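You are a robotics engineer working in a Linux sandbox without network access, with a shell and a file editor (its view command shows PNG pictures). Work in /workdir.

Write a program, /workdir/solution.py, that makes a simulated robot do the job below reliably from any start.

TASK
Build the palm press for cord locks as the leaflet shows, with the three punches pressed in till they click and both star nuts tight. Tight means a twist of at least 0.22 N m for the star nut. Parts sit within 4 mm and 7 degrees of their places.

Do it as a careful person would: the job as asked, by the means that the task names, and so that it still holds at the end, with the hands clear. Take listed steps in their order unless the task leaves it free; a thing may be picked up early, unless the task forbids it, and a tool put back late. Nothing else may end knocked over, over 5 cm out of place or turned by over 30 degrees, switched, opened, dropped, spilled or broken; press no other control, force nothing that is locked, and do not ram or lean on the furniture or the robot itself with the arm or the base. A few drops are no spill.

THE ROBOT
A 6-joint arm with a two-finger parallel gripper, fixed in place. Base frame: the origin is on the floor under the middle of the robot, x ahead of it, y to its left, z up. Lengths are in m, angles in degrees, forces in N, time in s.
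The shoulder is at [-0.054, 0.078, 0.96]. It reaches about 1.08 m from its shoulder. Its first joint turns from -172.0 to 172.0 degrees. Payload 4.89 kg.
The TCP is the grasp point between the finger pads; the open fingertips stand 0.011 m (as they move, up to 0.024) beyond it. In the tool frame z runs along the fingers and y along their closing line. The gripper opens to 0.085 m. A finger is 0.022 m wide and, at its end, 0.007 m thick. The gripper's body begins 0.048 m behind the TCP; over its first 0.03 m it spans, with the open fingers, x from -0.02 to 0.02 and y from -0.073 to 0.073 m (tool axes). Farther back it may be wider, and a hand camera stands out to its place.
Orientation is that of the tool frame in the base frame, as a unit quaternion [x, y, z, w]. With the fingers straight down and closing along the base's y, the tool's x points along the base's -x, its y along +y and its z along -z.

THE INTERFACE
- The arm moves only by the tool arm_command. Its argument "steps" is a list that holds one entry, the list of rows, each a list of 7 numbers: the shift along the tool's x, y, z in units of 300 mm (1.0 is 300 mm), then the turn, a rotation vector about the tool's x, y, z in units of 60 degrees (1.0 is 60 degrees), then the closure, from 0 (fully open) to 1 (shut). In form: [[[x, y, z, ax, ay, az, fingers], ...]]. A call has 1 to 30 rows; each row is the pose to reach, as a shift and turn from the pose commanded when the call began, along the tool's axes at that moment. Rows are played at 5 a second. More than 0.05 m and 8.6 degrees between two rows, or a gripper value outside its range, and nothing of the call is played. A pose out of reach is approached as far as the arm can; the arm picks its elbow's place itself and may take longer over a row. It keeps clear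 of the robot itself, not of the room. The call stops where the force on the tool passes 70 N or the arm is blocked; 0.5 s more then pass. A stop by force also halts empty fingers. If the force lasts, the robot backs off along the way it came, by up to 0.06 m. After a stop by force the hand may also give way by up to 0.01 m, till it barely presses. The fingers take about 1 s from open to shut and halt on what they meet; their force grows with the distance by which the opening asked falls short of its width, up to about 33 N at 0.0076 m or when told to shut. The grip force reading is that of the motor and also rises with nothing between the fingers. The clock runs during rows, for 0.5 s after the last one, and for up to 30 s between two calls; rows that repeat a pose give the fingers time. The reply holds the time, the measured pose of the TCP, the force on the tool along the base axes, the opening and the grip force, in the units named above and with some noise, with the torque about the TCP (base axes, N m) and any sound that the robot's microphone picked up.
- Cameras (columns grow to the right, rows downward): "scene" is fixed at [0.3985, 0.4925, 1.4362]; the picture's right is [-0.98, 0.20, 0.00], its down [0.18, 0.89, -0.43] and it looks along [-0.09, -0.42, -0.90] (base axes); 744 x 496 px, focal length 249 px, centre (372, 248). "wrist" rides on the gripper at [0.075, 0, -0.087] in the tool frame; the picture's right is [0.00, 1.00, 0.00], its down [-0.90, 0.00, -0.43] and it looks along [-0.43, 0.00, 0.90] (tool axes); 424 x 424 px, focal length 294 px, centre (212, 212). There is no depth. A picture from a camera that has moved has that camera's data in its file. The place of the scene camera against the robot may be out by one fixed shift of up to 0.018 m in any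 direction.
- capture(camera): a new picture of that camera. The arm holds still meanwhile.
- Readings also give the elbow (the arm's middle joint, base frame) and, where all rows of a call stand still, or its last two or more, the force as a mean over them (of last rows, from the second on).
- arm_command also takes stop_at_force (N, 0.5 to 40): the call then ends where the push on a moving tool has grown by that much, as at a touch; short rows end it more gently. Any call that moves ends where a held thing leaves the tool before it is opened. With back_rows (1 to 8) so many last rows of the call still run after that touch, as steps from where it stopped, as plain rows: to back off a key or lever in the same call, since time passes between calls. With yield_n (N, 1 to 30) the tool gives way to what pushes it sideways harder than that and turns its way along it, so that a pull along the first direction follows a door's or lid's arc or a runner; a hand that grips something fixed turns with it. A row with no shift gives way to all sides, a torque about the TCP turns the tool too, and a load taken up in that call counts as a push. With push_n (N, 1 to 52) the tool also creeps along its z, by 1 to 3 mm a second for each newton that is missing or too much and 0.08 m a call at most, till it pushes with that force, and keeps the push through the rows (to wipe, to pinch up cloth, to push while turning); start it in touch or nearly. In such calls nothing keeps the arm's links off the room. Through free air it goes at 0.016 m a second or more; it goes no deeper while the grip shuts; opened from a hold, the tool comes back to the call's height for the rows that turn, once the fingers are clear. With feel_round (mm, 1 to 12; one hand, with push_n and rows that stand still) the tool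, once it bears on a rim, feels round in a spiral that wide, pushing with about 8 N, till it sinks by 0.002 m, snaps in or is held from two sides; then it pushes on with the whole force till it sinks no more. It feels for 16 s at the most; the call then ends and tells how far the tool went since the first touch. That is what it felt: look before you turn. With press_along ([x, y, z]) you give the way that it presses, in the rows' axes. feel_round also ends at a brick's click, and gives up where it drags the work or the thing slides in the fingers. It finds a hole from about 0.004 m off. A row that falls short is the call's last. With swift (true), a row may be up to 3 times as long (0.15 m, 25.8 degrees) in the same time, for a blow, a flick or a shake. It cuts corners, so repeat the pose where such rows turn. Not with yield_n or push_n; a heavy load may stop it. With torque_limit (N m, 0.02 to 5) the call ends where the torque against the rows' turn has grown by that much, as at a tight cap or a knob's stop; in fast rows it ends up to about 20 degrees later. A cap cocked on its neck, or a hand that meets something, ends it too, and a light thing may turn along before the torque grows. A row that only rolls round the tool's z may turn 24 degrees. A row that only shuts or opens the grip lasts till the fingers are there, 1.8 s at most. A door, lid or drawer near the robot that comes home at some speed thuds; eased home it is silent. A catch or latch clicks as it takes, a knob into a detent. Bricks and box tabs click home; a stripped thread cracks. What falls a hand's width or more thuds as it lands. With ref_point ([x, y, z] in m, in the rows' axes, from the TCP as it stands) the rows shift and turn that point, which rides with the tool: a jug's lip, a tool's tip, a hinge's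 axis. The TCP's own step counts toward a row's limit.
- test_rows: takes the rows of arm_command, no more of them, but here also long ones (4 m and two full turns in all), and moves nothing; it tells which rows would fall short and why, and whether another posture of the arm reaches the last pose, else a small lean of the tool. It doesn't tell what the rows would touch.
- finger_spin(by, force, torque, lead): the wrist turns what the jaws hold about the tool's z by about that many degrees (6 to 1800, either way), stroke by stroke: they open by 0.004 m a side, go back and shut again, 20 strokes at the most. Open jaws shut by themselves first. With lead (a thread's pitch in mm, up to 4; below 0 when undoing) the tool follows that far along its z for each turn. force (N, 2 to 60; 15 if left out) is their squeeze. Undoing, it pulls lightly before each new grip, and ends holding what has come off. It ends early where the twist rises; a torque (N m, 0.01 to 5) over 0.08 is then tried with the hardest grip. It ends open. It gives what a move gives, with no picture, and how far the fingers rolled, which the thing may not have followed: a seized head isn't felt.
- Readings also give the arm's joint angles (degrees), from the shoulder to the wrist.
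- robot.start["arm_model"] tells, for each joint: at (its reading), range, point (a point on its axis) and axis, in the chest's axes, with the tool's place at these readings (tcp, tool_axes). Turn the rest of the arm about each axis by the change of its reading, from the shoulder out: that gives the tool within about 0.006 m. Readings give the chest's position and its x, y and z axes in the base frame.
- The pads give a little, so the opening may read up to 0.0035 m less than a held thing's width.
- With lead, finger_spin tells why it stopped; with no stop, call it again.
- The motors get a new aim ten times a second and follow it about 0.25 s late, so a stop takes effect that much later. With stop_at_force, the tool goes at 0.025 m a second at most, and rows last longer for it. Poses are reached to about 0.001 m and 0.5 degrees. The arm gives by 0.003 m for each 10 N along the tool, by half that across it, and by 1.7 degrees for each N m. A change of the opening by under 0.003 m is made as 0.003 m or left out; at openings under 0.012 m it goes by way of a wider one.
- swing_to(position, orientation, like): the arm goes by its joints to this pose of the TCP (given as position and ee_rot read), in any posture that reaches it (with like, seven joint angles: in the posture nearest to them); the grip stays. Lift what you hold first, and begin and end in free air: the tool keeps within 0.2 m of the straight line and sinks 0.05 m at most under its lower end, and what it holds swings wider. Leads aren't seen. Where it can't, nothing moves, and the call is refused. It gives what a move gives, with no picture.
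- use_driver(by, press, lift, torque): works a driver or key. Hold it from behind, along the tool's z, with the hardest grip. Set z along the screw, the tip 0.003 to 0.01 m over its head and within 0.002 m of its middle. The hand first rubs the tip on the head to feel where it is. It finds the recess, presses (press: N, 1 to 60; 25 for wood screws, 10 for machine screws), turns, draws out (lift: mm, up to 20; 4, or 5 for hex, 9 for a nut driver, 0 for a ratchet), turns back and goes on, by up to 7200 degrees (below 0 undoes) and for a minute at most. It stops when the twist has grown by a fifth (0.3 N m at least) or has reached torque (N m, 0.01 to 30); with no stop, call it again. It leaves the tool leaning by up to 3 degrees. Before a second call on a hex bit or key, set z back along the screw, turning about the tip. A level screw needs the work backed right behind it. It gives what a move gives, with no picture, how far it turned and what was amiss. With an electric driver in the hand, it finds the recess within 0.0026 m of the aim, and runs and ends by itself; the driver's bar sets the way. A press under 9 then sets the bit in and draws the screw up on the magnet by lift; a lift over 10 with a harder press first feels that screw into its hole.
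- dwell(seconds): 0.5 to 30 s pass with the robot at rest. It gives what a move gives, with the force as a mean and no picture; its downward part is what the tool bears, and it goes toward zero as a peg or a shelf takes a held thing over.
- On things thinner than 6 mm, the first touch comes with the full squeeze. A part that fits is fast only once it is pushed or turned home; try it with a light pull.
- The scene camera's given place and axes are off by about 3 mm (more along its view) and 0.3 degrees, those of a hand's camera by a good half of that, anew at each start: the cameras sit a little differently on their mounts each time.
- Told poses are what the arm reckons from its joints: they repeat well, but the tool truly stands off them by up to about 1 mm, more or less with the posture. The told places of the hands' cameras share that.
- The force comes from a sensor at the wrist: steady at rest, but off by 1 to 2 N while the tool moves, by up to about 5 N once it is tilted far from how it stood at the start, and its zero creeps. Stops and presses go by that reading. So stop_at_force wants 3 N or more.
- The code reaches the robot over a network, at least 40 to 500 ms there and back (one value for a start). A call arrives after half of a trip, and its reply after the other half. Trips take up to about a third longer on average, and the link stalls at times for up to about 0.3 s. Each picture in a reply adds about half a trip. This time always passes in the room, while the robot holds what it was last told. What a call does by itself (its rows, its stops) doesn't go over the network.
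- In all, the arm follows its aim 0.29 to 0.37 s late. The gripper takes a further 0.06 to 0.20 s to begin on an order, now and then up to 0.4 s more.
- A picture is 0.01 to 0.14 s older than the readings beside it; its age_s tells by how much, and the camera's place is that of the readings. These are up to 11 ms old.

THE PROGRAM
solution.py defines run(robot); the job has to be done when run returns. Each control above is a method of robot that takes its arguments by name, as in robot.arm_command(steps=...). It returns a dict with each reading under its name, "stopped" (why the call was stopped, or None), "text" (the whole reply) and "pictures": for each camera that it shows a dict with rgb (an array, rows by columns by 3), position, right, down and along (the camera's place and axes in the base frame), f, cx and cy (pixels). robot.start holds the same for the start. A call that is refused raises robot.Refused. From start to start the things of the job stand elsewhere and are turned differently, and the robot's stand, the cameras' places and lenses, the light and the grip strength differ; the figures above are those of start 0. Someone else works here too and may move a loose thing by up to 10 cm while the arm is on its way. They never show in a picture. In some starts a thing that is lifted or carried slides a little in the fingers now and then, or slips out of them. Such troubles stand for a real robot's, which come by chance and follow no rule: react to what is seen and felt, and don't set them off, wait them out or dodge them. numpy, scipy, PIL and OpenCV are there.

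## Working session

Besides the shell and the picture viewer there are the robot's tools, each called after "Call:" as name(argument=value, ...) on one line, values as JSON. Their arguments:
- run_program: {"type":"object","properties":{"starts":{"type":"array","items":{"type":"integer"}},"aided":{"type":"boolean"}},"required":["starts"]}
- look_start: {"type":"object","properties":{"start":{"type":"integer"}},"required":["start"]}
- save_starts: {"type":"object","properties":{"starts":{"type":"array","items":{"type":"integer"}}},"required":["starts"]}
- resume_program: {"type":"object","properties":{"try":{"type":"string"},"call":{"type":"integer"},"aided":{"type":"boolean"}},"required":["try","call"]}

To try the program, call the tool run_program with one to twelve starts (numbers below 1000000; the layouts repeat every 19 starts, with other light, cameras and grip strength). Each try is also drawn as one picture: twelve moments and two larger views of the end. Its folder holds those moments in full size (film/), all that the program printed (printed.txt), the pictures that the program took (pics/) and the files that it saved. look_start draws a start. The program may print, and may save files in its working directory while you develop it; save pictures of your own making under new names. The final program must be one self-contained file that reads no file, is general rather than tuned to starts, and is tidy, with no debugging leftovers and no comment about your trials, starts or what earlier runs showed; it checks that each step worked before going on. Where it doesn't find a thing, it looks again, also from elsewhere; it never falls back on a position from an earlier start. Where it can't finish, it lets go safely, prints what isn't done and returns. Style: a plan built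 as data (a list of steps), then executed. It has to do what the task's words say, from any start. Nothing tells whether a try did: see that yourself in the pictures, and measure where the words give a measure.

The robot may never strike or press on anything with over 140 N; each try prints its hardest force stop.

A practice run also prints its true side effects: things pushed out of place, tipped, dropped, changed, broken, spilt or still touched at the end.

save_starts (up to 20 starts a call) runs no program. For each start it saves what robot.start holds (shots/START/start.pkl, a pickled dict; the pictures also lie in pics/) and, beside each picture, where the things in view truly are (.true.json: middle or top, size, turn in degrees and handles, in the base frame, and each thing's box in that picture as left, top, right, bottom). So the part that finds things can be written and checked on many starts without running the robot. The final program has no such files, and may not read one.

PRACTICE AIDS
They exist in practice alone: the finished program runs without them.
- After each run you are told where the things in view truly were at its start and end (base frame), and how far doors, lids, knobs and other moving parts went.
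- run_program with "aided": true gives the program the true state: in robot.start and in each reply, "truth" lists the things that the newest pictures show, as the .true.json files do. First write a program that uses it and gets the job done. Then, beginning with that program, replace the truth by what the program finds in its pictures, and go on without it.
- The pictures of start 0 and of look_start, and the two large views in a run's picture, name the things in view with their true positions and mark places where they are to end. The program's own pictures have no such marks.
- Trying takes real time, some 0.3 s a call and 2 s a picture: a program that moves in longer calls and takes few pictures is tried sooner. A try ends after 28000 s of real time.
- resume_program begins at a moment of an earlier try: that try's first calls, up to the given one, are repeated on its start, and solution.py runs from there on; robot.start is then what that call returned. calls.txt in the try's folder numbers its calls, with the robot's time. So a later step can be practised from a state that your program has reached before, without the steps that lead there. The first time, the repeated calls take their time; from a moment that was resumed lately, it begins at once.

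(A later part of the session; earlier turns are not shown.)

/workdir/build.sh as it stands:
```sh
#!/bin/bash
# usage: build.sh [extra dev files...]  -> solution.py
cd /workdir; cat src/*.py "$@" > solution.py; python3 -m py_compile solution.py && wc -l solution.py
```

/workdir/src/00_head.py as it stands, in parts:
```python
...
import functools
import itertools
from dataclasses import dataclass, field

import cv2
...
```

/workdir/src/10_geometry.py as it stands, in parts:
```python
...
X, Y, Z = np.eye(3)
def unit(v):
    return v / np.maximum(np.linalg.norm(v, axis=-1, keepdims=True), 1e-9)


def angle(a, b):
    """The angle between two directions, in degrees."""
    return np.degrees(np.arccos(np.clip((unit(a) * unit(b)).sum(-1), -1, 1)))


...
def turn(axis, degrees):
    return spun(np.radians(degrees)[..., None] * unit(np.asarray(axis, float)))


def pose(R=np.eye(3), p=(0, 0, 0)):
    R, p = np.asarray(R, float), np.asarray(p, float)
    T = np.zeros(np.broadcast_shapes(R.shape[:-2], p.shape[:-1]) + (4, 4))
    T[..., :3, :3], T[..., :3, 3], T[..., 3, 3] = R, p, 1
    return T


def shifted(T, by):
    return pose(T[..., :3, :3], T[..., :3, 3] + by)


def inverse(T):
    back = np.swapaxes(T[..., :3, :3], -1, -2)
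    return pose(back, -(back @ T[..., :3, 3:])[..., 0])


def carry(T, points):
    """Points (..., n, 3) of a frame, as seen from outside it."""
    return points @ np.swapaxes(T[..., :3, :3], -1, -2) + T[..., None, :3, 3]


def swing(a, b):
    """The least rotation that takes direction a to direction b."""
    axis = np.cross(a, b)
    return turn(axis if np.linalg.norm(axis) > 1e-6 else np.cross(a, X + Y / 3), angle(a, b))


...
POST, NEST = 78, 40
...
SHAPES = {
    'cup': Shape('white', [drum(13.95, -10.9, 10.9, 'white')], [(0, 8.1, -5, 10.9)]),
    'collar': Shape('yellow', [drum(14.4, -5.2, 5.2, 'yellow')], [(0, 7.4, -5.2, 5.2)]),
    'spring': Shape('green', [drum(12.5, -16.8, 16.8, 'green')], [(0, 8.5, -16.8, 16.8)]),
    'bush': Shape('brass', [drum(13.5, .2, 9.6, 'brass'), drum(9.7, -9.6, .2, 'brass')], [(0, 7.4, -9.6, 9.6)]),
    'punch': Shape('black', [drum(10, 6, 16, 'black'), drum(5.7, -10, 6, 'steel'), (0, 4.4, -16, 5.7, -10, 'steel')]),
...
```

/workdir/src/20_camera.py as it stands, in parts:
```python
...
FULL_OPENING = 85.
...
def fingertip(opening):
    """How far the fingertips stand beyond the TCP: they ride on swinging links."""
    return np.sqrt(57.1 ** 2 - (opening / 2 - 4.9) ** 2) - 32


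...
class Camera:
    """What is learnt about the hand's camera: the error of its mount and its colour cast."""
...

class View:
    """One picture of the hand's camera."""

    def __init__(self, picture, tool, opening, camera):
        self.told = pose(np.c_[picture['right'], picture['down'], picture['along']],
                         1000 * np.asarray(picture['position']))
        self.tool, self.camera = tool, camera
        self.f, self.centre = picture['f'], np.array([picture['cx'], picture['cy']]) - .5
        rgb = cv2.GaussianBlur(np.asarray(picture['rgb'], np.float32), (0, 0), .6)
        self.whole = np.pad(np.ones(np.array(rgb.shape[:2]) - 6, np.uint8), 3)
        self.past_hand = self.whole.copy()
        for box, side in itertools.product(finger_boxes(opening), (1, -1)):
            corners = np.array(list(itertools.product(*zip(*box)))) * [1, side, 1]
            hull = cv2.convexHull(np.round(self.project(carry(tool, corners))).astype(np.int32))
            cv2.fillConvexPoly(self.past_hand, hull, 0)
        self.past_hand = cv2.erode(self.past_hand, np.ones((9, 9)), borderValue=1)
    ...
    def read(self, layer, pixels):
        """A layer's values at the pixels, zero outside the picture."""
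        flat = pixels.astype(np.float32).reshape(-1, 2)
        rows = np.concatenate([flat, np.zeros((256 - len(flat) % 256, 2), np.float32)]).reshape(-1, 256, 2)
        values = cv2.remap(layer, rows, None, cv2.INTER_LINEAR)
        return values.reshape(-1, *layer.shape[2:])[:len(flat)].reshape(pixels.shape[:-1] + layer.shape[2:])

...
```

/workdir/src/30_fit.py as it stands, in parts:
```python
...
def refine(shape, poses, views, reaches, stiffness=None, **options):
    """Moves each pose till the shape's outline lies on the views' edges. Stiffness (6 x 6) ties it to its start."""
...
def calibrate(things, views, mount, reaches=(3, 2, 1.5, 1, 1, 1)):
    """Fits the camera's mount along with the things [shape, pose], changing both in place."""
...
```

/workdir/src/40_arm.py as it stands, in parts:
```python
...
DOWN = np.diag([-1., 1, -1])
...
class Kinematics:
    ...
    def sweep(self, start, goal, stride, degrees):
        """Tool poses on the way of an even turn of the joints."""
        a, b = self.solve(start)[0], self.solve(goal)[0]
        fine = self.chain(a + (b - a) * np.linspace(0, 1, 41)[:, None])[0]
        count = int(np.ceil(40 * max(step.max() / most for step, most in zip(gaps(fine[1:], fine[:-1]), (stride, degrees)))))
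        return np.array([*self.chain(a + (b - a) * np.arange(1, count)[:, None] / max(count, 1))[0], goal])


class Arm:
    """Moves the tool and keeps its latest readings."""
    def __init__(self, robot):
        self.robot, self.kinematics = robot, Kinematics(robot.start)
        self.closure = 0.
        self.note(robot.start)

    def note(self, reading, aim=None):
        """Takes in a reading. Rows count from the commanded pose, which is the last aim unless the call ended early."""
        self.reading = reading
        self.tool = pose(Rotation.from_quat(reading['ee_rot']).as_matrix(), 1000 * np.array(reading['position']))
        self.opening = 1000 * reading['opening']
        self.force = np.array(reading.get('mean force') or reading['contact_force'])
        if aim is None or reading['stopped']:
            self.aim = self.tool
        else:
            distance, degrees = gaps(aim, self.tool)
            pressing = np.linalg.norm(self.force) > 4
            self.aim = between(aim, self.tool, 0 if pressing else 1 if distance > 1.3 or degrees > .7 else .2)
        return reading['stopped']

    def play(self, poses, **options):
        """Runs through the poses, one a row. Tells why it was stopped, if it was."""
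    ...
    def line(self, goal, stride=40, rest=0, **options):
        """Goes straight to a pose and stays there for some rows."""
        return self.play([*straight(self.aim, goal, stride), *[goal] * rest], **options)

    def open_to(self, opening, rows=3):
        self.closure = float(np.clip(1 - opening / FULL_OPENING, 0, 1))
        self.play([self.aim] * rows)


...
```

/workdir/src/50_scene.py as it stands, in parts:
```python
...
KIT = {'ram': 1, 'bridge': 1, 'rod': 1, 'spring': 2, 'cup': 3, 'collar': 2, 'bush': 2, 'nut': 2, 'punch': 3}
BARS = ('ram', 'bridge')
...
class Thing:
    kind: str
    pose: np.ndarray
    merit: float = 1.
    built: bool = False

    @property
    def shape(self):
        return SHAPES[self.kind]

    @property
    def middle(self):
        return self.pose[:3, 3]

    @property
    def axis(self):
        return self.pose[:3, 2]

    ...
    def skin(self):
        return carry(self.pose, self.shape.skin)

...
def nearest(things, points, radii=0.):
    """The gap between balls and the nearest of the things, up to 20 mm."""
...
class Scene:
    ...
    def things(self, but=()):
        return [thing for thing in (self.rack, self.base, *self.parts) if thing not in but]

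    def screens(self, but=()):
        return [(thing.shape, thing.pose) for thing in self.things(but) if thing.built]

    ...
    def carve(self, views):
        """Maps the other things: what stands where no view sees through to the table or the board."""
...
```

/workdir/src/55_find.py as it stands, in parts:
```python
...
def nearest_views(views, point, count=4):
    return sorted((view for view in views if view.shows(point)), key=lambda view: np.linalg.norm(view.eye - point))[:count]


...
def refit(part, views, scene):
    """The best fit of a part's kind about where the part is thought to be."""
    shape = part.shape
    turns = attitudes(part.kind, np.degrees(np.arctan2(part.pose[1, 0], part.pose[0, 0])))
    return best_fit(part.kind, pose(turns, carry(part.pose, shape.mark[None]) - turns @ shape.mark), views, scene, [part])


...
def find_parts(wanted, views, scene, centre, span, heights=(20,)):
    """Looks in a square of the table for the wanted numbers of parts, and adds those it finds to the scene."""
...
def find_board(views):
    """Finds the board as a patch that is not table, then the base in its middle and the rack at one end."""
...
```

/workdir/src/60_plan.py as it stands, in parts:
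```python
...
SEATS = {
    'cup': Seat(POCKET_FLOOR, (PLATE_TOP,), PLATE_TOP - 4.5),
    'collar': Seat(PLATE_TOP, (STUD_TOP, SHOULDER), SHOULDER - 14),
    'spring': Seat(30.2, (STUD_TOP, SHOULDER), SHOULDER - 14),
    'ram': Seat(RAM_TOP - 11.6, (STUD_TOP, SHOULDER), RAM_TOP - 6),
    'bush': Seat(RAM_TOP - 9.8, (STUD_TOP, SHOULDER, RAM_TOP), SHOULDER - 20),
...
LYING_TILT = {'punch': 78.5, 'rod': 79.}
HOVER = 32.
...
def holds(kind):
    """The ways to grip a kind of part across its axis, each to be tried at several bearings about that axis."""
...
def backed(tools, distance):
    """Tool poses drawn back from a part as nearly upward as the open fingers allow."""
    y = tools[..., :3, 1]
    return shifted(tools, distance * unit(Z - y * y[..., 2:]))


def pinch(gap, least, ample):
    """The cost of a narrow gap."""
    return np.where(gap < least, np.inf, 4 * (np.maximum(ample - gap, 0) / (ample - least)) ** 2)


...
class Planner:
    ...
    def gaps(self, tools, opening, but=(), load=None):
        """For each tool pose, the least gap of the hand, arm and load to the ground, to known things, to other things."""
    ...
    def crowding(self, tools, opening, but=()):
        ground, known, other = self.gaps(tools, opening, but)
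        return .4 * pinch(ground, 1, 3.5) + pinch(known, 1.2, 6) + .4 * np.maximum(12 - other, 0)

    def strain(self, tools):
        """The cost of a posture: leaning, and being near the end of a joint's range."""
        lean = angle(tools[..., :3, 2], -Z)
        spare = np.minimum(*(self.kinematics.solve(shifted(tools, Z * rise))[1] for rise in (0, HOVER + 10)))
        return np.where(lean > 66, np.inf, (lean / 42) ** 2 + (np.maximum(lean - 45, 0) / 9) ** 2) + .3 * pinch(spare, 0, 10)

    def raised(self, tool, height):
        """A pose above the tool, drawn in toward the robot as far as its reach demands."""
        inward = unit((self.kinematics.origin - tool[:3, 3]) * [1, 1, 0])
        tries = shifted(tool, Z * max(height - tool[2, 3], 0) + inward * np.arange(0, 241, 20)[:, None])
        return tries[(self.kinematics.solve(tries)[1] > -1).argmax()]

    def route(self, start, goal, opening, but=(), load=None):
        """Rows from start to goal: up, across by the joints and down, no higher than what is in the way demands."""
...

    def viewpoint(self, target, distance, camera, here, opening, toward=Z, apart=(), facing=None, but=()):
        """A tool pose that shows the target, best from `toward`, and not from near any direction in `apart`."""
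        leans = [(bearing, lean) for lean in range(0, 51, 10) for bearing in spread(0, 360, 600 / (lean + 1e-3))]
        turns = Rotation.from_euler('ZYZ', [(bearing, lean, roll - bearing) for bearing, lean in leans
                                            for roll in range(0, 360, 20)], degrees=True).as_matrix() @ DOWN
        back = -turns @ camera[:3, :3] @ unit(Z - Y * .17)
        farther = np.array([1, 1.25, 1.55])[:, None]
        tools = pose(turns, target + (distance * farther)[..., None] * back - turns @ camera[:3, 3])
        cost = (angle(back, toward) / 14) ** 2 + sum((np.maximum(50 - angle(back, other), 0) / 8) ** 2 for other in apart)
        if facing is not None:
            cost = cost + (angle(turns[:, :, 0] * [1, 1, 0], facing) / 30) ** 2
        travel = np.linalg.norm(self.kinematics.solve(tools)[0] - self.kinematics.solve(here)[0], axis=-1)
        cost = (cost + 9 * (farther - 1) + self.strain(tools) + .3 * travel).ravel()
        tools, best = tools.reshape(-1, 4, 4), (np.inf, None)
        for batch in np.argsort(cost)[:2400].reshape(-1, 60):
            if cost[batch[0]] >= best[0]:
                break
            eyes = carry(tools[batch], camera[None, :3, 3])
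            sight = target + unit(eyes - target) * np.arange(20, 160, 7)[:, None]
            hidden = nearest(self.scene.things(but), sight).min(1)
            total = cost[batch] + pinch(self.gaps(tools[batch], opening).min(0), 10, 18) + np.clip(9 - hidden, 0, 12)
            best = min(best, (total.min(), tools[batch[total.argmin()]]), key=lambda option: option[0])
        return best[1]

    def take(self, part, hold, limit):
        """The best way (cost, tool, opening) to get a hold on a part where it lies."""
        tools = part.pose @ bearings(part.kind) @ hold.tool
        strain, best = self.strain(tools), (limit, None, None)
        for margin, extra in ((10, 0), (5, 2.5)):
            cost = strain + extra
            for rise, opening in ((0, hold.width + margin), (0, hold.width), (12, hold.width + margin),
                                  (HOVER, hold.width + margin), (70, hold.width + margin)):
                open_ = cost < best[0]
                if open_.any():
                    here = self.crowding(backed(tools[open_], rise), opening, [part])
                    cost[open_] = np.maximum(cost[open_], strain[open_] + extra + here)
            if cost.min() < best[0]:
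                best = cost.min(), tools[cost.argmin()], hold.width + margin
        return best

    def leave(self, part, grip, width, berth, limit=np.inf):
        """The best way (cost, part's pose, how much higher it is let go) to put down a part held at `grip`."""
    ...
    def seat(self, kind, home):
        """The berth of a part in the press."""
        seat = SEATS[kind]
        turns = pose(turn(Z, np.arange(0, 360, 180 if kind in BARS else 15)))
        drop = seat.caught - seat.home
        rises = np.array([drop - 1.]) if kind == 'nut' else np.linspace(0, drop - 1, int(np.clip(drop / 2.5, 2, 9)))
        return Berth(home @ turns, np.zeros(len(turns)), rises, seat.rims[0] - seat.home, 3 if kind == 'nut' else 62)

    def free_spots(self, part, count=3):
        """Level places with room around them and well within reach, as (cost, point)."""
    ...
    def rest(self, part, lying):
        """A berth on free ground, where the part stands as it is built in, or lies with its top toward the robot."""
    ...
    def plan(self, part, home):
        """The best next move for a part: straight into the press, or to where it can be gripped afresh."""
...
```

```bash
cd /workdir && python3 - <<'E'
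p='src/20_camera.py'; s=open(p).read()
s=s.replace('''class View:
    """One picture of the hand's camera."""

    def __init__(self, picture, tool, opening, camera):
        self.told = pose(np.c_[picture['right'], picture['down'], picture['along']],
                         1000 * np.asarray(picture['position']))
        self.tool, self.camera = tool, camera
''','''def camera_pose(picture):
    return pose(np.c_[picture['right'], picture['down'], picture['along']], 1000 * np.asarray(picture['position']))


class View:
    """One picture of the hand's camera."""

    def __init__(self, picture, tool, opening, camera):
        self.told, self.tool, self.camera = camera_pose(picture), tool, camera
''')
open(p,'w').write(s)

p='src/40_arm.py'; s=open(p).read()
s=s.replace("""        self.closure = 0.
        self.note(robot.start)
""","""        self.closure, self.clicks = 0., 0
        self.note(robot.start)
""")
s=s.replace("""        if aim is None or reading['stopped']:
""","""        self.clicks += bool(re.search('heard.*(snap|click)', reading['text']))
        if aim is None or reading['stopped']:
""")
s=s.replace('''    def open_to(self, opening, rows=3):
        self.closure = float(np.clip(1 - opening / FULL_OPENING, 0, 1))
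        self.play([self.aim] * rows)
''','''    def set_opening(self, opening):
        """Sets the opening that the next rows ask for."""
        self.closure = float(np.clip(1 - opening / FULL_OPENING, 0, 1))

    def open_to(self, opening):
        self.set_opening(opening)
        self.play([self.aim] * 4)
''')
open(p,'w').write(s)
p='src/00_head.py'; s=open(p).read()
s=s.replace("import itertools\n","import itertools\nimport re\n")
open(p,'w').write(s)

p='src/50_scene.py'; s=open(p).read()
s=s.replace("""    built: bool = False

""","""    built: bool = False
    views: list = field(default_factory=list)
    misses: list = field(default_factory=list)

""",1)
s=s.replace('''    def screens(self, but=()):''','''    def loose(self, kind=None):
        return [part for part in self.parts if not part.built and kind in (None, part.kind)]

    def missing(self):
        """How many parts of each kind are not accounted for."""
        counts = {kind: count - sum(part.kind == kind for part in self.parts) for kind, count in KIT.items()}
        return {kind: count for kind, count in counts.items() if count}

    def screens(self, but=()):''')
open(p,'w').write(s)

p='src/60_plan.py'; s=open(p).read()
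s=s.replace('''    def viewpoint(self, target, distance, camera, here, opening, toward=Z, apart=(), facing=None, but=()):''','''    def viewpoint(self, target, distance, lens, here, opening, toward=Z, apart=(), facing=None, but=()):''')
s=s.replace('''        back = -turns @ camera[:3, :3] @ unit(Z - Y * .17)
        farther = np.array([1, 1.25, 1.55])[:, None]
        tools = pose(turns, target + (distance * farther)[..., None] * back - turns @ camera[:3, 3])
''','''        farther = np.array([1, 1.25, 1.55])[:, None]
        tools = aimed(turns, lens, target, (distance * farther)[..., None])
        back = unit(carry(tools[0], lens[None, :3, 3])[:, 0] - target)
''')
s=s.replace("eyes = carry(tools[batch], camera[None, :3, 3])","eyes = carry(tools[batch], lens[None, :3, 3])")
s=s.replace('''def pinch(gap, least, ample):''','''def aimed(turns, lens, target, distance):
    """Tool poses from which the camera sees the target a little above the middle of its picture."""
    return pose(turns, target - distance * (turns @ lens[:3, :3] @ unit(Z - Y * .17)) - turns @ lens[:3, 3])


def pinch(gap, least, ample):''')
s=s.replace("""        strain, best = self.strain(tools), (limit, None, None)
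        for margin""","""        strain, best = self.strain(tools), (limit, None, None)
        strain += sum(5 * (gaps(tools, missed)[1] < 25) for missed in part.misses)
        for margin""")
s=s.replace("rises = np.array([drop - 1.]) if kind == 'nut'","rises = np.array([drop - 2.]) if kind == 'nut'")
open(p,'w').write(s)
E
cat > src/70_watch.py <<'E'


# ---------------------------------------------------------------- looking

# Where to look for the board: the bearing from the robot, and the hand's roll.
OVERVIEWS = ((20, -20), (20, 60), (0, -50), (45, 20), (-30, 0), (75, 0), (-65, 0))
# Where to look for the parts: along the board, away from the robot, and the hand's roll.
STATIONS = ((330, -70, 0), (110, -70, 80), (-110, -70, -80), (-330, -70, 0),
            (-330, 130, -30), (-110, 130, 30), (110, 130, -30), (330, 130, 30))
SURE_MERIT = .38
PRESS_STIFFNESS = np.diag([3, 3, 3, 4e5, 4e5, 1e4])
HELD_STIFFNESS = np.diag([3, 10, 3, 3e4, 2e3, 3e4])


class Unfinished(Exception):
    """The job cannot go on."""


class Watcher:
    """Takes the pictures and keeps the scene true to them."""

    def __init__(self, arm):
        self.arm, self.camera = arm, Camera()
        self.lens = inverse(arm.tool) @ camera_pose(arm.reading['pictures']['wrist'])
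        self.scene = self.planner = None
        self.surveys = 0

    def shoot(self):
        arm = self.arm
        arm.note(arm.robot.capture(camera='wrist'), arm.aim)
        return View(arm.reading['pictures']['wrist'], arm.tool, arm.opening, self.camera)

    def go(self, goal, but=(), load=None):
        """Travels to a tool pose and comes to rest there. Tells why it was stopped, if it was."""
        arm = self.arm
        opening = max(arm.opening, FULL_OPENING * (1 - arm.closure))
        return arm.play([*self.planner.route(arm.aim, goal, opening, but, load), goal, goal])

    def look(self, target, distance, **wishes):
        """A list with the best view of a point, empty if there is none to be had."""
        goal = self.planner.viewpoint(target, distance, self.lens, self.arm.aim, self.arm.opening, **wishes)
        if goal is None:
            return []
        self.go(goal)
        return [self.shoot()]

    def look_around(self, target, distance, leans, but=()):
        """Views of a point from well apart, each leaning from the vertical by one of the level vectors."""
        views, eye = [], carry(self.arm.tool, self.lens[None, :3, 3])[0]
        for lean in sorted(leans, key=lambda lean: lean @ (target - eye)):
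            views += self.look(target, distance, toward=Z + lean, apart=[view.eye - target for view in views], but=but)
        return views

    def find_work(self):
        """Finds the board, learns how the camera sits, and finds the parts."""
        arm, views = self.arm, []
        for bearing, roll in OVERVIEWS:
            target = turn(Z, bearing) @ [720, 0, USUAL_TABLE]
            goal = aimed(turn(Z, bearing + roll) @ DOWN, self.lens, target, 600)
            arm.play([*arm.kinematics.sweep(arm.aim, goal, 44, 7.5), goal])
            views.append(self.shoot())
            self.scene = scene = find_board(views) if len(views) > 1 else None
            if scene:
                break
        else:
            raise Unfinished('the board with the press base is nowhere in sight')
        self.planner = Planner(scene, arm.kinematics)
        scene.carve(views)
        near = self.survey()
        calibrate([(thing.shape, thing.pose) for thing in scene.things()], near, self.camera.mount, (5, 4, 3, 2, 1.5, 1))
        scene.board.pose = levelled(scene.base.pose)
        views += near
        scene.carve(views)
        self.take_stock(views, scene.centre, 520)
        calibrate([(thing.shape, thing.pose) for thing in scene.things() if thing.merit > .5], near, self.camera.mount)
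        scene.base.pose, scene.rack.pose, scene.board.pose = map(levelled, (scene.base.pose, scene.rack.pose, scene.base.pose))
        self.take_stock(views, scene.centre, 520)
        scene.carve(views)

    def survey(self):
        """Views that cover the board and its surroundings, each time from other directions."""
        centre, across = self.scene.centre, self.scene.board.pose[:3, 1]
        outward = across * np.sign(across @ (centre - self.arm.kinematics.origin))
        toward = Z + .45 * (self.surveys > 0) * turn(Z, 110 * self.surveys) @ outward
        self.surveys += 1
        return [view for along, away, roll in STATIONS for view in self.look(
            centre + along * np.cross(Z, outward) + away * outward, 360, toward=toward, facing=turn(Z, roll) @ -outward)]

    def take_stock(self, views, centre, span, heights=(20,)):
        """Checks the loose parts that the views show, and looks for those that are missing."""
        scene = self.scene
        for part in scene.loose():
            near = nearest_views(views, part.middle)
            if len(near) > 1 and np.linalg.norm(part.middle - centre) < 1.5 * span:
                self.update(part, near, LEAST_MERIT)
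        if scene.missing():
            find_parts(scene.missing(), views, scene, centre, span, heights)

    def update(self, part, views, least):
        """Fits a part anew, and forgets it if the views do not show it there."""
        fresh = refit(part, views, self.scene) if views else Thing(part.kind, part.pose, 0)
        part.pose, part.merit = fresh.pose, fresh.merit
        if part.merit < least:
            self.scene.parts.remove(part)
        return part.merit >= least

    def search(self, point):
        """Takes stock around a point."""
        point = np.r_[point[:2], self.scene.table + 20]
        views = self.look_around(point, 300, .4 * turn(Z, np.arange(3) * 120 + 70 * self.surveys) @ X)
        self.take_stock(views, point, 170, (20, 55, 90))

    def search_all(self):
        self.take_stock(self.survey(), self.scene.centre, 600, (20, 55, 90))

    def close_views(self, part, lean=None):
        """Two views of a part from opposite sides, at both its ends if it lies."""
        if lean is None:
            lying = abs(part.axis[2]) < .8 and part.kind not in BARS
            sideways = np.cross(Z, part.middle - self.arm.kinematics.origin)
            lean = .6 * unit(part.axis * [1, 1, 0] if lying else sideways)
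        return self.look_around(part.middle, 150 + 1.2 * part.shape.reach, (lean, -lean), [part])

    def examine(self, part):
        """Looks closely at a loose part. Tells whether it is there."""
        part.views = self.close_views(part)
        return self.update(part, part.views, SURE_MERIT)

    def confirm(self, part):
        """Takes a last look at a part from above it. Tells whether it still lies there."""
        view, screens = self.shoot(), self.scene.screens([part])
        poses = refine(part.shape, part.pose[None], [*part.views, view], (1.5, 1, 1), screens=screens)
        share, _, painted = judge(part.shape, poses, [view], screens=screens)
        part.pose = poses[0]
        return share[0] * min(1, .25 + painted[0]) > .2

    def in_hand(self, part, grip, view):
        """The pose of the held part in the tool frame, as it is after any sliding."""
        axes = np.kron(np.eye(2), view.tool[:3, :3])
        stiffness = axes @ HELD_STIFFNESS @ axes.T
        slides = np.array([pose(turn(Y, pitch), [x, 0, z]) for pitch in range(-60, 61, 10)
                           for x, z in itertools.product(range(-12, 13, 4), repeat=2)])
        pivot = pose(p=Z * (fingertip(self.arm.opening) - 6))
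        best = -1, grip
        for guesses, bonus in ((grip[None], 1.15), (pivot @ slides @ inverse(pivot) @ grip, 1)):
            poses = view.tool @ guesses
            for reaches, keep in (((3, 2), 10), ((1.5, 1, 1, 1), 1)):
                poses = refine(part.shape, poses, [view], reaches, stiffness, held=True)
                share, evidence, painted = judge(part.shape, poses, [view], held=True)
                order = np.argsort(-evidence * (.25 + painted))[:keep]
                poses, share, weight = poses[order], share[order], bonus * (evidence * (.25 + painted))[order]
            best = max(best, (weight[0], inverse(view.tool) @ poses[0]), key=lambda option: option[0])
            if share[0] > .6:
                break
        return best[1]

    def locate(self, guide, views, but=()):
        """The pose of a piece of the press as these views have it, so that the arm's own error drops out."""
        screens = [(thing.shape, thing.pose) for thing in self.scene.things([guide, *but])
                   if np.linalg.norm(thing.middle - self.scene.base.middle) < 220]
        return refine(guide.shape, guide.pose[None], views, (2.5, 2, 1.5, 1, 1), PRESS_STIFFNESS, screens=screens)[0]


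def levelled(T):
    return pose(swing(T[:3, 2], Z) @ T[:3, :3], T[:3, 3])
E
cat > src/80_build.py <<'E'


# ---------------------------------------------------------------- building

TIGHT = .3
TOUCH = 4
ATTEMPTS = 14
# Sideways steps, in rings, by which a part that bears on a rim feels for its hole.
PECKS = np.array([turn(Z, 360 * k / max(6 * ring, 1) + 20 * ring) @ X * .7 * ring
                  for ring in range(4) for k in range(max(6 * ring, 1))])
GUIDES = {'punch': 'ram', 'rod': 'bridge'}


class Builder:
    """Carries out the steps of the plan."""

    def __init__(self, robot):
        self.arm = Arm(robot)
        self.watcher = Watcher(self.arm)
        self.held = self.grip = self.width = None
        self.clicks_before = 0

    @property
    def scene(self):
        return self.watcher.scene

    @property
    def planner(self):
        return self.watcher.planner

    def survey(self):
        self.watcher.find_work()

    def home(self, kind, at, views=(), but=()):
        """Where a part belongs: over its place on the base, or in its hole in the ram or the bridge."""
        base = self.scene.base
        guide = next((part for part in self.scene.parts if part.built and part.kind == GUIDES.get(kind)), base)
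        frame = self.watcher.locate(guide, views, but) if views else guide.pose
        along = frame[:3, 0] * np.sign(frame[:3, 0] @ base.pose[:3, 0])
        height = frame[2, 3] - guide.middle[2] + base.middle[2] + SEATS[kind].home - SHAPES[kind].bottom
        level = unit(along * [1, 1, 0])
        on_axis = frame[:3, 3] + along * at + frame[:3, 2] * (guide is base) * SEATS[kind].rims[-1]
        return pose(np.c_[level, np.cross(Z, level), Z], [*on_axis[:2], height])

    def fit(self, kind, at):
        """Brings a part of a kind to its place in the press, over as many moves as that takes."""
        self.clicks_before, part = self.arm.clicks, None
        for _ in range(ATTEMPTS):
            part = part if part in self.scene.parts else self.choose(kind)
            if part is None:
                self.watcher.search_all()
            elif not self.watcher.examine(part):
                self.watcher.search(part.middle)
            elif not (move := self.planner.plan(part, self.home(kind, at))):
                self.make_room(part)
                part = None
            elif not self.pick(part, move):
                self.watcher.search(part.middle)
            elif not move.berth.entry:
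                self.put_down(move.berth)
            elif self.put_in(at) and self.is_home(part, at):
                return
        raise Unfinished(f'no {kind} could be brought to its place')

    def choose(self, kind):
        """The loose part of a kind that is surest to be there and has most room."""
        def promise(part):
            room = nearest(self.scene.things([part]), part.skin).mean()
            return room + 30 * min(part.merit, .5) - 10 * len(part.misses)
        return max(self.scene.loose(kind), key=promise, default=None)

    def make_room(self, part):
        """Sets aside the loose part that lies nearest to one that cannot be gripped."""
        part.misses.append(np.eye(4))
        others = [other for other in self.scene.loose() if other is not part]
        other = min(others, key=lambda other: other.distance(part.skin, 70).min() + 15 * len(other.misses), default=None)
        if other and other.distance(part.skin, 70).min() < 60 and self.watcher.examine(other):
            other.misses.append(np.eye(4))
            berth = self.planner.rest(other, abs(other.axis[2]) < .5)
            move = berth and self.planner.move(other, berth, holds(other.kind), 40)
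            if move and self.pick(other, move):
                self.put_down(berth)

    def pick(self, part, move):
        """Grips a part and lifts it. Tells whether it is in the hand."""
        arm, hold = self.arm, inverse(part.pose) @ move.tool
        arm.set_opening(move.opening)
        if self.watcher.go(backed(move.tool, HOVER)) or not self.watcher.confirm(part):
            return False
        tool, part.views = part.pose @ hold, []
        part.misses.append(tool)
        arm.play([backed(tool, rise) for rise in (*np.arange(HOVER - 4, 6, -4), 6, 4, 2, 0, 0)], stop_at_force=TOUCH + 1)
        if gaps(arm.tool, tool)[0] < 2:
            arm.open_to(0)
            self.held, self.grip, self.width = part, inverse(hold), move.hold.width
            rises = np.arange(24, 150, 6)
            clear = nearest(self.scene.things([part]), part.skin + Z * rises[:, None, None]).min(1) > 3
            if self.holding() and not arm.line(shifted(arm.aim, Z * rises[clear.argmax()]), 4, stop_at_force=15):
                part.misses.clear()
                return True
        self.held = None
        arm.open_to(move.opening)
        arm.line(backed(arm.aim, HOVER), 10)
        return False

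    def holding(self):
        return abs(self.arm.opening - self.width) < 4

    def dropped(self):
        """Whether the part has slipped out. If so, it is looked for."""
        arm, part = self.arm, self.held
        if arm.reading['stopped']:
            arm.play([arm.aim] * 2)
        if arm.opening > self.width / 3:
            return False
        self.held = None
        self.scene.parts.remove(part)
        arm.line(shifted(arm.aim, Z * 20), 10)
        arm.open_to(self.width + 8)
        self.watcher.search((arm.tool @ self.grip)[:3, 3])
        return True

    def hover(self, berth):
        """Carries the held part over a berth and looks at how it is held. Gives its place, its rise and the view."""
        part = self.held
        for _ in range(3):
            _, place, rise = self.planner.leave(part, self.grip, self.width, berth, 60)
            if place is None:
                break
            load = carry(self.grip, part.shape.skin[::4])
            stopped = self.watcher.go(shifted(place, Z * (berth.entry + 16)) @ inverse(self.grip), [part], load)
            if self.dropped():
                break
            view, before = self.watcher.shoot(), self.grip
            self.grip = self.watcher.in_hand(part, before, view)
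            part.pose = view.tool @ self.grip
            distance, degrees = gaps(before, self.grip)
            if not stopped and distance < 2.5 and degrees < 5:
                return place, rise, view

    def let_go(self, resting):
        """Opens the fingers and draws them off the part, which then rests at the given pose."""
        arm = self.arm
        self.held.pose, self.held = resting, None
        arm.open_to(self.width + 8)
        arm.line(backed(arm.aim, HOVER), 8)

    def put_down(self, *berths):
        """Sets the held part on the ground, at the first of the berths that it can reach."""
        for berth in filter(None, berths):
            if self.held and (found := self.hover(berth)):
                place, rise, _ = found
                heights = [12, 8, 5, *np.arange(3, rise - 2, -1)]
                self.arm.play([shifted(place, Z * h) @ inverse(self.grip) for h in heights], stop_at_force=TOUCH)
                if not self.dropped():
                    self.let_go(place)
        if self.held:
            self.set_aside()

    def set_aside(self):
        """Lowers the held part onto free ground, whichever way it is held."""
        arm, part = self.arm, self.held
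        spot = next((point for _, point in self.planner.free_spots(part, 1)), part.middle)
        tool = pose(swing(arm.aim[:3, 2], -Z) @ arm.aim[:3, :3], spot)
        load = carry(self.grip, part.shape.skin[::4])
        tool = shifted(tool, Z * max(load[:, 2].max(), fingertip(self.width)))
        self.watcher.go(shifted(tool, Z * 20), [part], load)
        if not self.dropped():
            arm.line(shifted(tool, -Z * 5), 2, stop_at_force=TOUCH)
            self.let_go(arm.tool @ self.grip)

    def put_in(self, at):
        """Takes the held part to the press and lets go of it there. Tells whether it went in."""
        part, kind = self.held, self.held.kind
        for _ in range(3):
            usual = self.home(kind, at)
            found = self.hover(self.planner.seat(kind, usual))
            if not found:
                break
            place, rise, view = found
            place = self.home(kind, at, [view]) @ inverse(usual) @ place
            if self.lower(place, rise):
                if kind == 'nut':
                    self.spin()
                self.let_go(place)
                return True
            if not self.held:
                return False
        if self.held:
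            self.put_down(*(self.planner.rest(part, lying) for lying in (kind in LYING_TILT, kind not in BARS)))
        return False

    def lower(self, place, rise):
        """Lowers the held part past its rims, feeling for the hole where it bears on one. Tells whether it is caught."""
        arm, kind = self.arm, self.held.kind
        seat = SEATS[kind]
        underside = Z[None] * SHAPES[kind].bottom
        rims, floor = np.array([*seat.rims, seat.home]), carry(place, underside)[0, 2] - seat.home

        def height():
            return carry(arm.tool @ self.grip, underside)[0, 2] - floor

        for count, peck in enumerate(PECKS):
            twisted = place @ pose(turn(Z, (0, .35, -.35)[count % 3] * (kind in BARS)))
            heights = [min(height() + 2.2, rims[0] + 10)] * 2
            while heights[-1] > seat.home + rise - 1:
                heights.append(heights[-1] - np.clip(abs(heights[-1] - rims).min() - 1.5, .8, 4.5))
            tools = [shifted(twisted, peck + Z * (h - seat.home)) @ inverse(self.grip) for h in heights]
            if count:
                arm.play([shifted(arm.aim, Z * 2.2), *tools[:2]])
            arm.play(tools[1:], stop_at_force=TOUCH)
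            if self.dropped():
                return False
            if height() < seat.caught:
                return True
        arm.line(shifted(arm.aim, Z * (rims[0] + 16 - height())), 4, stop_at_force=15)
        return False

    def is_home(self, part, at):
        """Looks whether a part that was let go in the press sits in its place."""
        seat, watcher = SEATS[part.kind], self.watcher
        views = watcher.close_views(part, .8 * self.scene.base.pose[:3, 1])
        home = self.home(part.kind, at, views, [part])
        fits = []
        for rise in np.arange(0, seat.rims[0] - seat.home + 15, 28):
            part.pose = shifted(home, Z * rise)
            fits.append(refit(part, views, self.scene))
            if fits[-1].merit > SURE_MERIT:
                break
        best = max(fits, key=lambda fit: fit.merit)
        part.pose, part.merit = best.pose, best.merit
        off = part.middle - home[:3, 3]
        part.built = part.merit > LEAST_MERIT and np.linalg.norm(off[:2]) < 3.6 and abs(off[2]) < 2.5 and angle(part.axis, Z) < 6
        if part.built:
            part.pose = levelled(self.home(part.kind, at) @ inverse(home) @ part.pose)
        return part.built

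    def spin(self):
        """Turns the nut between the fingers down its stud. Tells whether it came tight."""
        for _ in range(6):
            stopped = self.arm.note(self.arm.robot.finger_spin(by=1800, force=15, torque=TIGHT, lead=1.25))
            if stopped:
                return 'torque' in stopped

    def press(self, at):
        """Pushes a punch down with the shut fingertips, harder and harder till it clicks."""
        arm = self.arm
        punch = min((part for part in self.scene.parts if part.built and part.kind == 'punch'),
                    key=lambda part: np.linalg.norm(part.middle - self.home('punch', at)[:3, 3]))
        tools = pose(turn(Z, np.arange(0, 360, 15)) @ DOWN, punch.middle + Z * (punch.shape.top + fingertip(0)))
        cost = self.planner.strain(tools) + self.planner.crowding(shifted(tools, -Z * 5), 0, [punch])
        tool = tools[(cost + gaps(tools, arm.aim)[1] / 200).argmin()]
        for _ in range(3):
            if arm.clicks > self.clicks_before:
                return
            arm.set_opening(0)
            self.watcher.go(shifted(tool, Z * 15))
            arm.line(shifted(tool, -Z * 4), 1.5, stop_at_force=TOUCH)
            for force in (20, 32, 43, 52):
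                if arm.clicks == self.clicks_before:
                    arm.play([arm.aim] * 10, push_n=force)
            arm.line(shifted(tool, Z * 35), 6, 2)
        if arm.clicks == self.clicks_before:
            raise Unfinished('a punch does not click')

    def stand_clear(self):
        """Puts down whatever is held and lifts the hand well away from the work."""
        if self.held:
            self.set_aside()
        if self.scene:
            self.watcher.go(self.planner.raised(self.arm.aim, self.scene.table + 300))


PLAN = [
    ('find the base and the parts', Builder.survey),
    *[('put a nest cup into its pocket', Builder.fit, 'cup', at) for at in (0, -NEST, NEST)],
    *[('put a stop collar onto its post', Builder.fit, 'collar', at) for at in (-POST, POST)],
    *[('put a die spring onto its post', Builder.fit, 'spring', at) for at in (-POST, POST)],
    ('lay the ram onto the springs', Builder.fit, 'ram', 0),
    *[('put a guide bush into the ram', Builder.fit, 'bush', at) for at in (-POST, POST)],
    *[step for at in (0, -NEST, NEST) for step in (('put a punch into the ram', Builder.fit, 'punch', at),
                                                   ('press that punch till it clicks', Builder.press, at))],
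    ('lay the bridge onto the posts', Builder.fit, 'bridge', 0),
    *[('screw a star nut tight', Builder.fit, 'nut', at) for at in (-POST, POST)],
    ('put the push rod through the bridge', Builder.fit, 'rod', 0),
]


def run(robot):
    builder, steps = Builder(robot), list(PLAN)
    try:
        while steps:
            _, action, *details = steps[0]
            action(builder, *details)
            steps.pop(0)
        print('The press is built.')
    except (Unfinished, robot.Refused) as reason:
        print(f'Stopped: {reason}. Not done: ' + '; '.join(step[0] for step in steps))
    builder.stand_clear()
E
cat > dev/log.py <<'E'


# ---- dev logging
import time as _t, pickle as _pk, os as _os
np.set_printoptions(suppress=True,precision=1,linewidth=200)
_S={'calls':0,'t0':_t.time(),'b':None,'pics':0}
_F=open('log.txt','w')
def L(*a): print(f"[{_S['calls']}]",*a,file=_F,flush=True)
def _f(p): return f'{p.kind} {p.middle} t{angle(p.axis,Z):.0f} m{p.merit:.2f}'
def _wrap(cls,name,after=None,before=None):
    old=getattr(cls,name)
    def new(self,*a,**k):
        c=before(self,*a,**k) if before else None
        r=old(self,*a,**k)
        if after: after(self,r,c,*a,**k)
        return r
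    setattr(cls,name,new); return new
def _note(s,r,c,reading,aim=None):
    _S['calls']+=1; t=[l for l in reading['text'].split('\n') if l.startswith('heard')]
    if t: L('   ',t)
    if reading['stopped'] and 'as much as was asked' not in reading['stopped']: L('    STOP',reading['stopped'][:150],s.tool[:3,3],s.force)
_wrap(Arm,'note',_note); _S['calls']=-1
def _shoot(s,r,c): r.call=_S['calls']; _S['pics']+=1
_wrap(Watcher,'shoot',_shoot)
def _stock(s,r,c,views,centre,span,*a): L('stock',span,len(s.scene.parts),'missing',s.scene.missing(),[_f(p) for p in s.scene.loose() if p.merit<.42])
_wrap(Watcher,'take_stock',_stock)
_wrap(Watcher,'find_work',lambda s,r,c:L('base',s.scene.base.middle,'mount',s.camera.mount[:3,3],np.degrees(Rotation.from_matrix(s.camera.mount[:3,:3]).as_rotvec()).round(2).tolist(),f'{_t.process_time():.0f}s'))
_wrap(Watcher,'examine',lambda s,r,c,p:L(' examine',_f(p),'moved',f'{np.linalg.norm(p.middle-c):.1f}','' if r else 'GONE',[v.call for v in p.views]),lambda s,p:p.middle.copy())
_wrap(Watcher,'confirm',lambda s,r,c,p:L(' confirm',p.middle-c,_S['j'],'' if r else 'GONE'),lambda s,p:p.middle.copy())
_j=judge
def judge(*a,**k):
    r=_j(*a,**k); i=r[1].argmax(); _S['j']=f's{r[0][i]:.2f} p{r[2][i]:.2f}'; _S.setdefault('js',[]).append(_S['j']); return r
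def _ih(s,r,c,p,g,v): L(' in hand',r[:3,3]-g[:3,3],np.degrees(Rotation.from_matrix(r[:3,:3]@g[:3,:3].T).as_rotvec()),_S['js'][1::2],f'w{s.arm.opening:.1f}')
_wrap(Watcher,'in_hand',_ih,lambda *a:_S.update(js=[]))
_wrap(Watcher,'locate',lambda s,r,c,g,v,*a:L('  locate',g.kind,r[:3,3]-g.middle,np.degrees(Rotation.from_matrix(r[:3,:3]@g.pose[:3,:3].T).as_rotvec()).round(2).tolist()))
_wrap(Planner,'plan',lambda s,m,c,p,h:L(' plan',m and f'{"seat" if m.berth.entry else "park"} c{m.cost:.0f} lean {angle(m.tool[:3,2],-Z):.0f} w{m.hold.width}+{m.opening-m.hold.width:.0f} {_t.process_time()-c:.0f}s'),lambda *a:_t.process_time())
_wrap(Builder,'pick',lambda s,r,c,p,m:L(' pick',r,f'w{s.arm.opening:.1f}'))
_wrap(Builder,'dropped',lambda s,r,c:r and L(' DROPPED'))
_wrap(Builder,'set_aside',None,lambda s:L(' SET ASIDE'))
_wrap(Builder,'make_room',None,lambda s,p:L(' MAKE ROOM'))
def _low(s,r,c,place,rise): L(' lower',r,f'rise {rise:.0f} calls {_S["calls"]-c} lean {angle(s.arm.tool[:3,2],-Z):.0f}','end',((s.arm.tool@s.grip)[:3,3]-place[:3,3]),'F',s.arm.force)
_wrap(Builder,'lower',_low,lambda *a:_S['calls'])
_wrap(Builder,'is_home',lambda s,r,c,p,at:L(' home' if r else ' NOT HOME',_f(p),'off',p.middle-s.home(p.kind,at)[:3,3]))
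_wrap(Builder,'spin',lambda s,r,c:L(' spin',r,s.arm.reading['stopped'],f'{s.arm.tool[2,3]-c:.1f}'),lambda s:s.arm.tool[2,3])
def _step(s,*a):
    L('STEP',*a,f'cpu {_t.process_time():.0f}s wall {_t.time()-_S["t0"]:.0f}s pics {_S["pics"]}')
    if s.scene: _pk.dump(dict(parts=[(p.kind,p.pose,p.merit,p.built) for p in s.scene.parts],board=s.scene.board.pose,base=s.scene.base.pose,rack=s.scene.rack.pose,mount=s.watcher.camera.mount,hues=s.watcher.camera.hues_seen.astype(np.float32),lens=s.watcher.lens,step=_S.setdefault('step',0)),open(f'state{_S["calls"]:04d}.pkl','wb'))
    if s.scene and not _os.path.exists('maps.pkl'): _pk.dump((s.scene.on_table,s.scene.bulky,s.scene.clutter.astype(np.float16)),open('maps.pkl','wb'))
    _S['step']=_S.get('step',0)+1
_new={getattr(Builder,n):_wrap(Builder,n,None,_step) for n in ('survey','fit','press')}
PLAN[:]=[(t,_new.get(a,a),*d) for t,a,*d in PLAN]
_run=run
def run(robot):
    import traceback
    try: _run(robot)
    except Exception: L(traceback.format_exc()); print(traceback.format_exc()[-600:])
    L('END',f'cpu {_t.process_time():.0f}s wall {_t.time()-_S["t0"]:.0f}s pics {_S["pics"]}')
E
cat > dev/only.py <<'E'
PLAN[:]=PLAN[:5]
E
./build.sh dev/log.py dev/only.py; python3 -c "import solution"; rm -f log.txt; python3 --version
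```

```text
1799 solution.py
Python 3.13.15
```

Call:
run_program(starts=[15])

```text
start 15: the program ran to its end; ended at 4 s after 2 calls; force stops 0; side effects: none; picture: runs/014_start15/film.png
truly, at the start (base frame, m): red ram bar middle [0.448, 0.329, 0.755], turned 91.0 degrees; blue bridge middle [0.756, 0.146, 0.752], turned -14.0 degrees; nest cup middle [0.548, 0.532, 0.76], turned 145.0 degrees; nest cup middle [0.46, 0.462, 0.76], turned 51.0 degrees; nest cup middle [0.7, 0.447, 0.76], turned 65.0 degrees; stop collar middle [0.48, 0.522, 0.754], turned 154.0 degrees; die spring middle [0.6, 0.431, 0.767], turned -120.0 degrees; guide bush middle [0.42, 0.083, 0.753], turned -90.0 degrees; stop collar middle [0.544, 0.475, 0.754], turned -72.0 degrees; die spring middle [0.521, 0.583, 0.767], turned 141.0 degrees; guide bush middle [0.531, 0.014, 0.759], turned -102.0 degrees; push rod middle [0.604, -0.053, 0.792], turned 93.0 degrees; punch middle [0.685, 0.055, 0.758], turned -38.0 degrees; punch middle [0.755, -0.03, 0.749], turned 110.0 degrees; punch middle [0.694, -0.009, 0.758], turned 139.0 degrees; star nut middle [0.503, 0.395, 0.757], turned 160.0 degrees
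truly, at the end (base frame, m): red ram bar middle [0.448, 0.329, 0.755], turned 91.0 degrees; blue bridge middle [0.756, 0.146, 0.752], turned -14.0 degrees; nest cup middle [0.548, 0.532, 0.76], turned 145.0 degrees; nest cup middle [0.46, 0.462, 0.76], turned 51.0 degrees; nest cup middle [0.7, 0.447, 0.76], turned 65.0 degrees; stop collar middle [0.48, 0.522, 0.754], turned 154.0 degrees; die spring middle [0.6, 0.431, 0.767], turned -120.0 degrees; guide bush middle [0.42, 0.083, 0.753], turned -90.0 degrees; stop collar middle [0.544, 0.475, 0.754], turned -72.0 degrees; die spring middle [0.521, 0.583, 0.767], turned 141.0 degrees; guide bush middle [0.531, 0.014, 0.759], turned -102.0 degrees; push rod middle [0.604, -0.053, 0.792], turned 93.0 degrees; punch middle [0.685, 0.055, 0.758], turned -38.0 degrees; punch middle [0.755, -0.03, 0.749], turned 110.0 degrees; punch middle [0.694, -0.009, 0.758], turned 139.0 degrees; star nut middle [0.503, 0.395, 0.757], turned 160.0 degrees
.py", line 1338, in find_work
    views.append(self.shoot())
                 ~~~~~~~~~~^^
  File "solution.py", line 1755, in new
    r=old(self,*a,**k)
  File "solution.py", line 1307, in shoot
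    arm.note(arm.robot.capture(camera='wrist'), arm.aim)
    ~~~~~~~~^^^^^^^^^^^^^^^^^^^^^^^^^^^^^^^^^^^^^^^^^^^^
  File "solution.py", line 1755, in new
    r=old(self,*a,**k)
  File "solution.py", line 637, in note
    self.tool = pose(Rotation.from_quat(reading['ee_rot']).as_matrix(), 1000 * np.array(reading['position']))
                                        ~~~~~~~^^^^^^^^^^
KeyError: 'ee_rot'
```

```bash
cd /workdir && python3 - <<'E'
p='src/70_watch.py'; s=open(p).read()
s=s.replace("""        arm.note(arm.robot.capture(camera='wrist'), arm.aim)
        return View(arm.reading['pictures']['wrist'], arm.tool, arm.opening, self.camera)
""","""        picture = arm.robot.capture(camera='wrist')['pictures']['wrist']
        return View(picture, camera_pose(picture) @ inverse(self.lens), arm.opening, self.camera)
""")
open(p,'w').write(s)
p='dev/log.py'; s=open(p).read()
s=s.replace("def _shoot(s,r,c): r.call","def _shoot(s,r,c): _S['calls']+=1; r.call")
open(p,'w').write(s)
E
./build.sh dev/log.py dev/only.py; cat runs/014_start15/calls.txt | cut -c1-200; ls runs/014_start15/pics; cat runs/014_start15/pics/*2_wrist.json;  python3 -c "
import pickle; d=pickle.load(open('shots/3/start.pkl','rb')); print({k:v for k,v in d['pictures']['wrist'].items() if k!='rgb'}, d['position'],d['ee_rot'])"
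```

```text
1799 solution.py
1 3.0 s arm_command
2 3.5 s capture
000_scene.json
000_scene.png
000_wrist.json
000_wrist.png
002_wrist.json
002_wrist.png
{"position": [0.5123, 0.2465, 1.3272], "right": [0.0017, 1.0, -0.0007], "down": [0.903, -0.0012, 0.4296], "along": [0.4296, -0.0015, -0.903], "f": 294.2, "cx": 212.0, "cy": 212.0, "age_s": 0.049}{'position': array([0.4647, 0.1516, 1.1288]), 'right': array([0.0011, 1.    , 0.002 ]), 'down': array([ 0.9029, -0.0018,  0.43  ]), 'along': array([ 0.43  ,  0.0013, -0.9029]), 'f': 294.2, 'cx': 212.0, 'cy': 212.0, 'age_s': 0.075} [0.5396, 0.1511, 1.0407] [0.0, 1.0, 0.002, 0.0]
```

Call:
run_program(starts=[15])

```text
start 15: the program ran to its end; ended at 301 s after 102 calls; force stops 0; side effects: none; picture: runs/015_start15/film.png
truly, at the start (base frame, m): red ram bar middle [0.448, 0.329, 0.755], turned 91.0 degrees; blue bridge middle [0.756, 0.146, 0.752], turned -14.0 degrees; nest cup middle [0.548, 0.532, 0.76], turned 145.0 degrees; nest cup middle [0.46, 0.462, 0.76], turned 51.0 degrees; nest cup middle [0.7, 0.447, 0.76], turned 65.0 degrees; stop collar middle [0.48, 0.522, 0.754], turned 154.0 degrees; die spring middle [0.6, 0.431, 0.767], turned -120.0 degrees; guide bush middle [0.42, 0.083, 0.753], turned -90.0 degrees; stop collar middle [0.544, 0.475, 0.754], turned -72.0 degrees; die spring middle [0.521, 0.583, 0.767], turned 141.0 degrees; guide bush middle [0.531, 0.014, 0.759], turned -102.0 degrees; push rod middle [0.604, -0.053, 0.792], turned 93.0 degrees; punch middle [0.685, 0.055, 0.758], turned -38.0 degrees; punch middle [0.755, -0.03, 0.749], turned 110.0 degrees; punch middle [0.694, -0.009, 0.758], turned 139.0 degrees; star nut middle [0.503, 0.395, 0.757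], turned 160.0 degrees
truly, at the end (base frame, m): red ram bar middle [0.448, 0.329, 0.755], turned 91.0 degrees; blue bridge middle [0.756, 0.146, 0.752], turned -14.0 degrees; nest cup middle [0.579, 0.251, 0.77], turned -126.0 degrees; nest cup middle [0.58, 0.209, 0.77], turned 167.0 degrees; nest cup middle [0.581, 0.291, 0.77], turned -55.0 degrees; stop collar middle [0.58, 0.172, 0.772], turned -70.0 degrees; die spring middle [0.6, 0.431, 0.767], turned -120.0 degrees; guide bush middle [0.42, 0.083, 0.753], turned -90.0 degrees; stop collar middle [0.544, 0.475, 0.754], turned -72.0 degrees; die spring middle [0.521, 0.583, 0.767], turned 141.0 degrees; punch middle [0.685, 0.055, 0.758], turned -38.0 degrees; punch middle [0.755, -0.03, 0.749], turned 110.0 degrees; star nut middle [0.503, 0.395, 0.757], turned 160.0 degrees; press base middle [0.58, 0.25, 0.82], turned -90.0 degrees; press board middle [0.58, 0.25, 0.752], turned -90.0 degrees
The press is built.
```

```bash
cd /workdir && cat runs/015_start15/log.txt | cut -c1-260
```

```text
[0] STEP cpu 0s wall 0s pics 0
[20] stock 520 17 missing {} []
[20] stock 520 17 missing {} ['punch [692.8  -7.3 760.6] t86 m0.38']
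[20] base [579.7 249.8 749.5] mount [ 1.  -0.3 -2.1] [-0.03, -0.06, -0.19] 36s
[20] STEP cup 0 cpu 36s wall 59s pics 10
[24]  examine cup [547.4 531.3 759.6] t1 m0.77 moved 1.7  [22, 24]
[24]  plan seat c1 lean 1 w27.9+10 1s
[26]  confirm [ 0.   0.1 -0.2] s0.70 p0.78 
[29]  pick True w28.1
[31]  in hand [-0.3 -0.4  0.4] [ 0.  -1.7  0. ] ['s0.66 p0.77'] w28.1
[31]   locate base [-0.7  0.2  0.1] [-0.0, -0.02, -0.02]
[32]  lower True rise 2 calls 1 lean 2 end [0.  0.2 2. ] F [ 0.2  0.  -0.5]
[38]   locate base [-0.1  0.3 -0.8] [-0.12, 0.05, 0.07]
[38]  home cup [578.8 250.2 770. ] t0 m0.78 off [-0.9  0.4 -0.7]
[38] STEP cup -40 cpu 38s wall 109s pics 16
[42]  examine cup [459.7 461.8 759.9] t1 m0.78 moved 1.1  [40, 42]
[42]  plan seat c2 lean 1 w27.9+10 2s
[44]  confirm [ 0.  -0.1 -0. ] s0.70 p0.85 
[47]  pick True w27.7
[49]  in hand [-0.5 -0.5 -0.2] [-0.  -2.3 -0. ] ['s0.79 p0.77'] w27.7
[49]   locate base [ 0.4 -0.5  0.4] [0.09, 0.0, -0.02]
[56]  lower True rise 2 calls 7 lean 3 end [-0.1  0.6  0.4] F [ 0.4 -0.4 -0.1]
[62]   locate base [ 0.  -0.6 -1.3] [-0.06, -0.01, -0.07]
[62]  home cup [579.8 209.3 770.8] t0 m0.77 off [ 0.2 -0.5  0.2]
[62] STEP cup 40 cpu 41s wall 167s pics 22
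[66]  examine cup [699.5 446.6 758.8] t0 m0.74 moved 2.1  [64, 66]
[66]  plan seat c2 lean 0 w27.9+10 1s
[68]  confirm [0.1 0.  0.2] s0.68 p0.87 
[71]  pick True w28.1
[73]  in hand [-0.3 -0.5  0. ] [ 0.1 -1.3  0. ] ['s0.76 p0.75'] w28.1
[73]   locate base [-0.   0.4  0.1] [-0.11, -0.01, -0.0]
[74]  lower True rise 2 calls 1 lean 1 end [-0.2  0.1  2. ] F [-0.2 -0.2 -0.1]
[80]   locate base [-0.1  0.5 -1.3] [0.1, 0.0, -0.01]
[80]  home cup [580.3 290.1 770.8] t0 m0.75 off [0.6 0.3 0.1]
[80] STEP collar -78 cpu 43s wall 207s pics 28
[85]  examine collar [479.5 521.5 754.2] t2 m0.84 moved 1.9  [83, 85]
[85]  plan seat c3 lean 2 w28.8+10 2s
[87]  confirm [ 0.1 -0.   0.1] s0.84 p0.96 
[90]  pick True w28.8
[93]  in hand [-1.1 -0.5 -0.3] [ 0. -1. -0.] ['s0.80 p0.95'] w28.1
[93]   locate base [0.3 0.  0. ] [-0.03, 0.02, -0.02]
[94]  lower True rise 64 calls 1 lean 1 end [-0.2  0.  59.4] F [-0.9  0.3  0.2]
[101]   locate base [-0.2 -0.  -0.5] [0.08, -0.04, -0.07]
[101]  home collar [580.1 172.  773.3] t0 m0.75 off [0.4 0.2 0.4]
[102] END cpu 46s wall 264s pics 34
```

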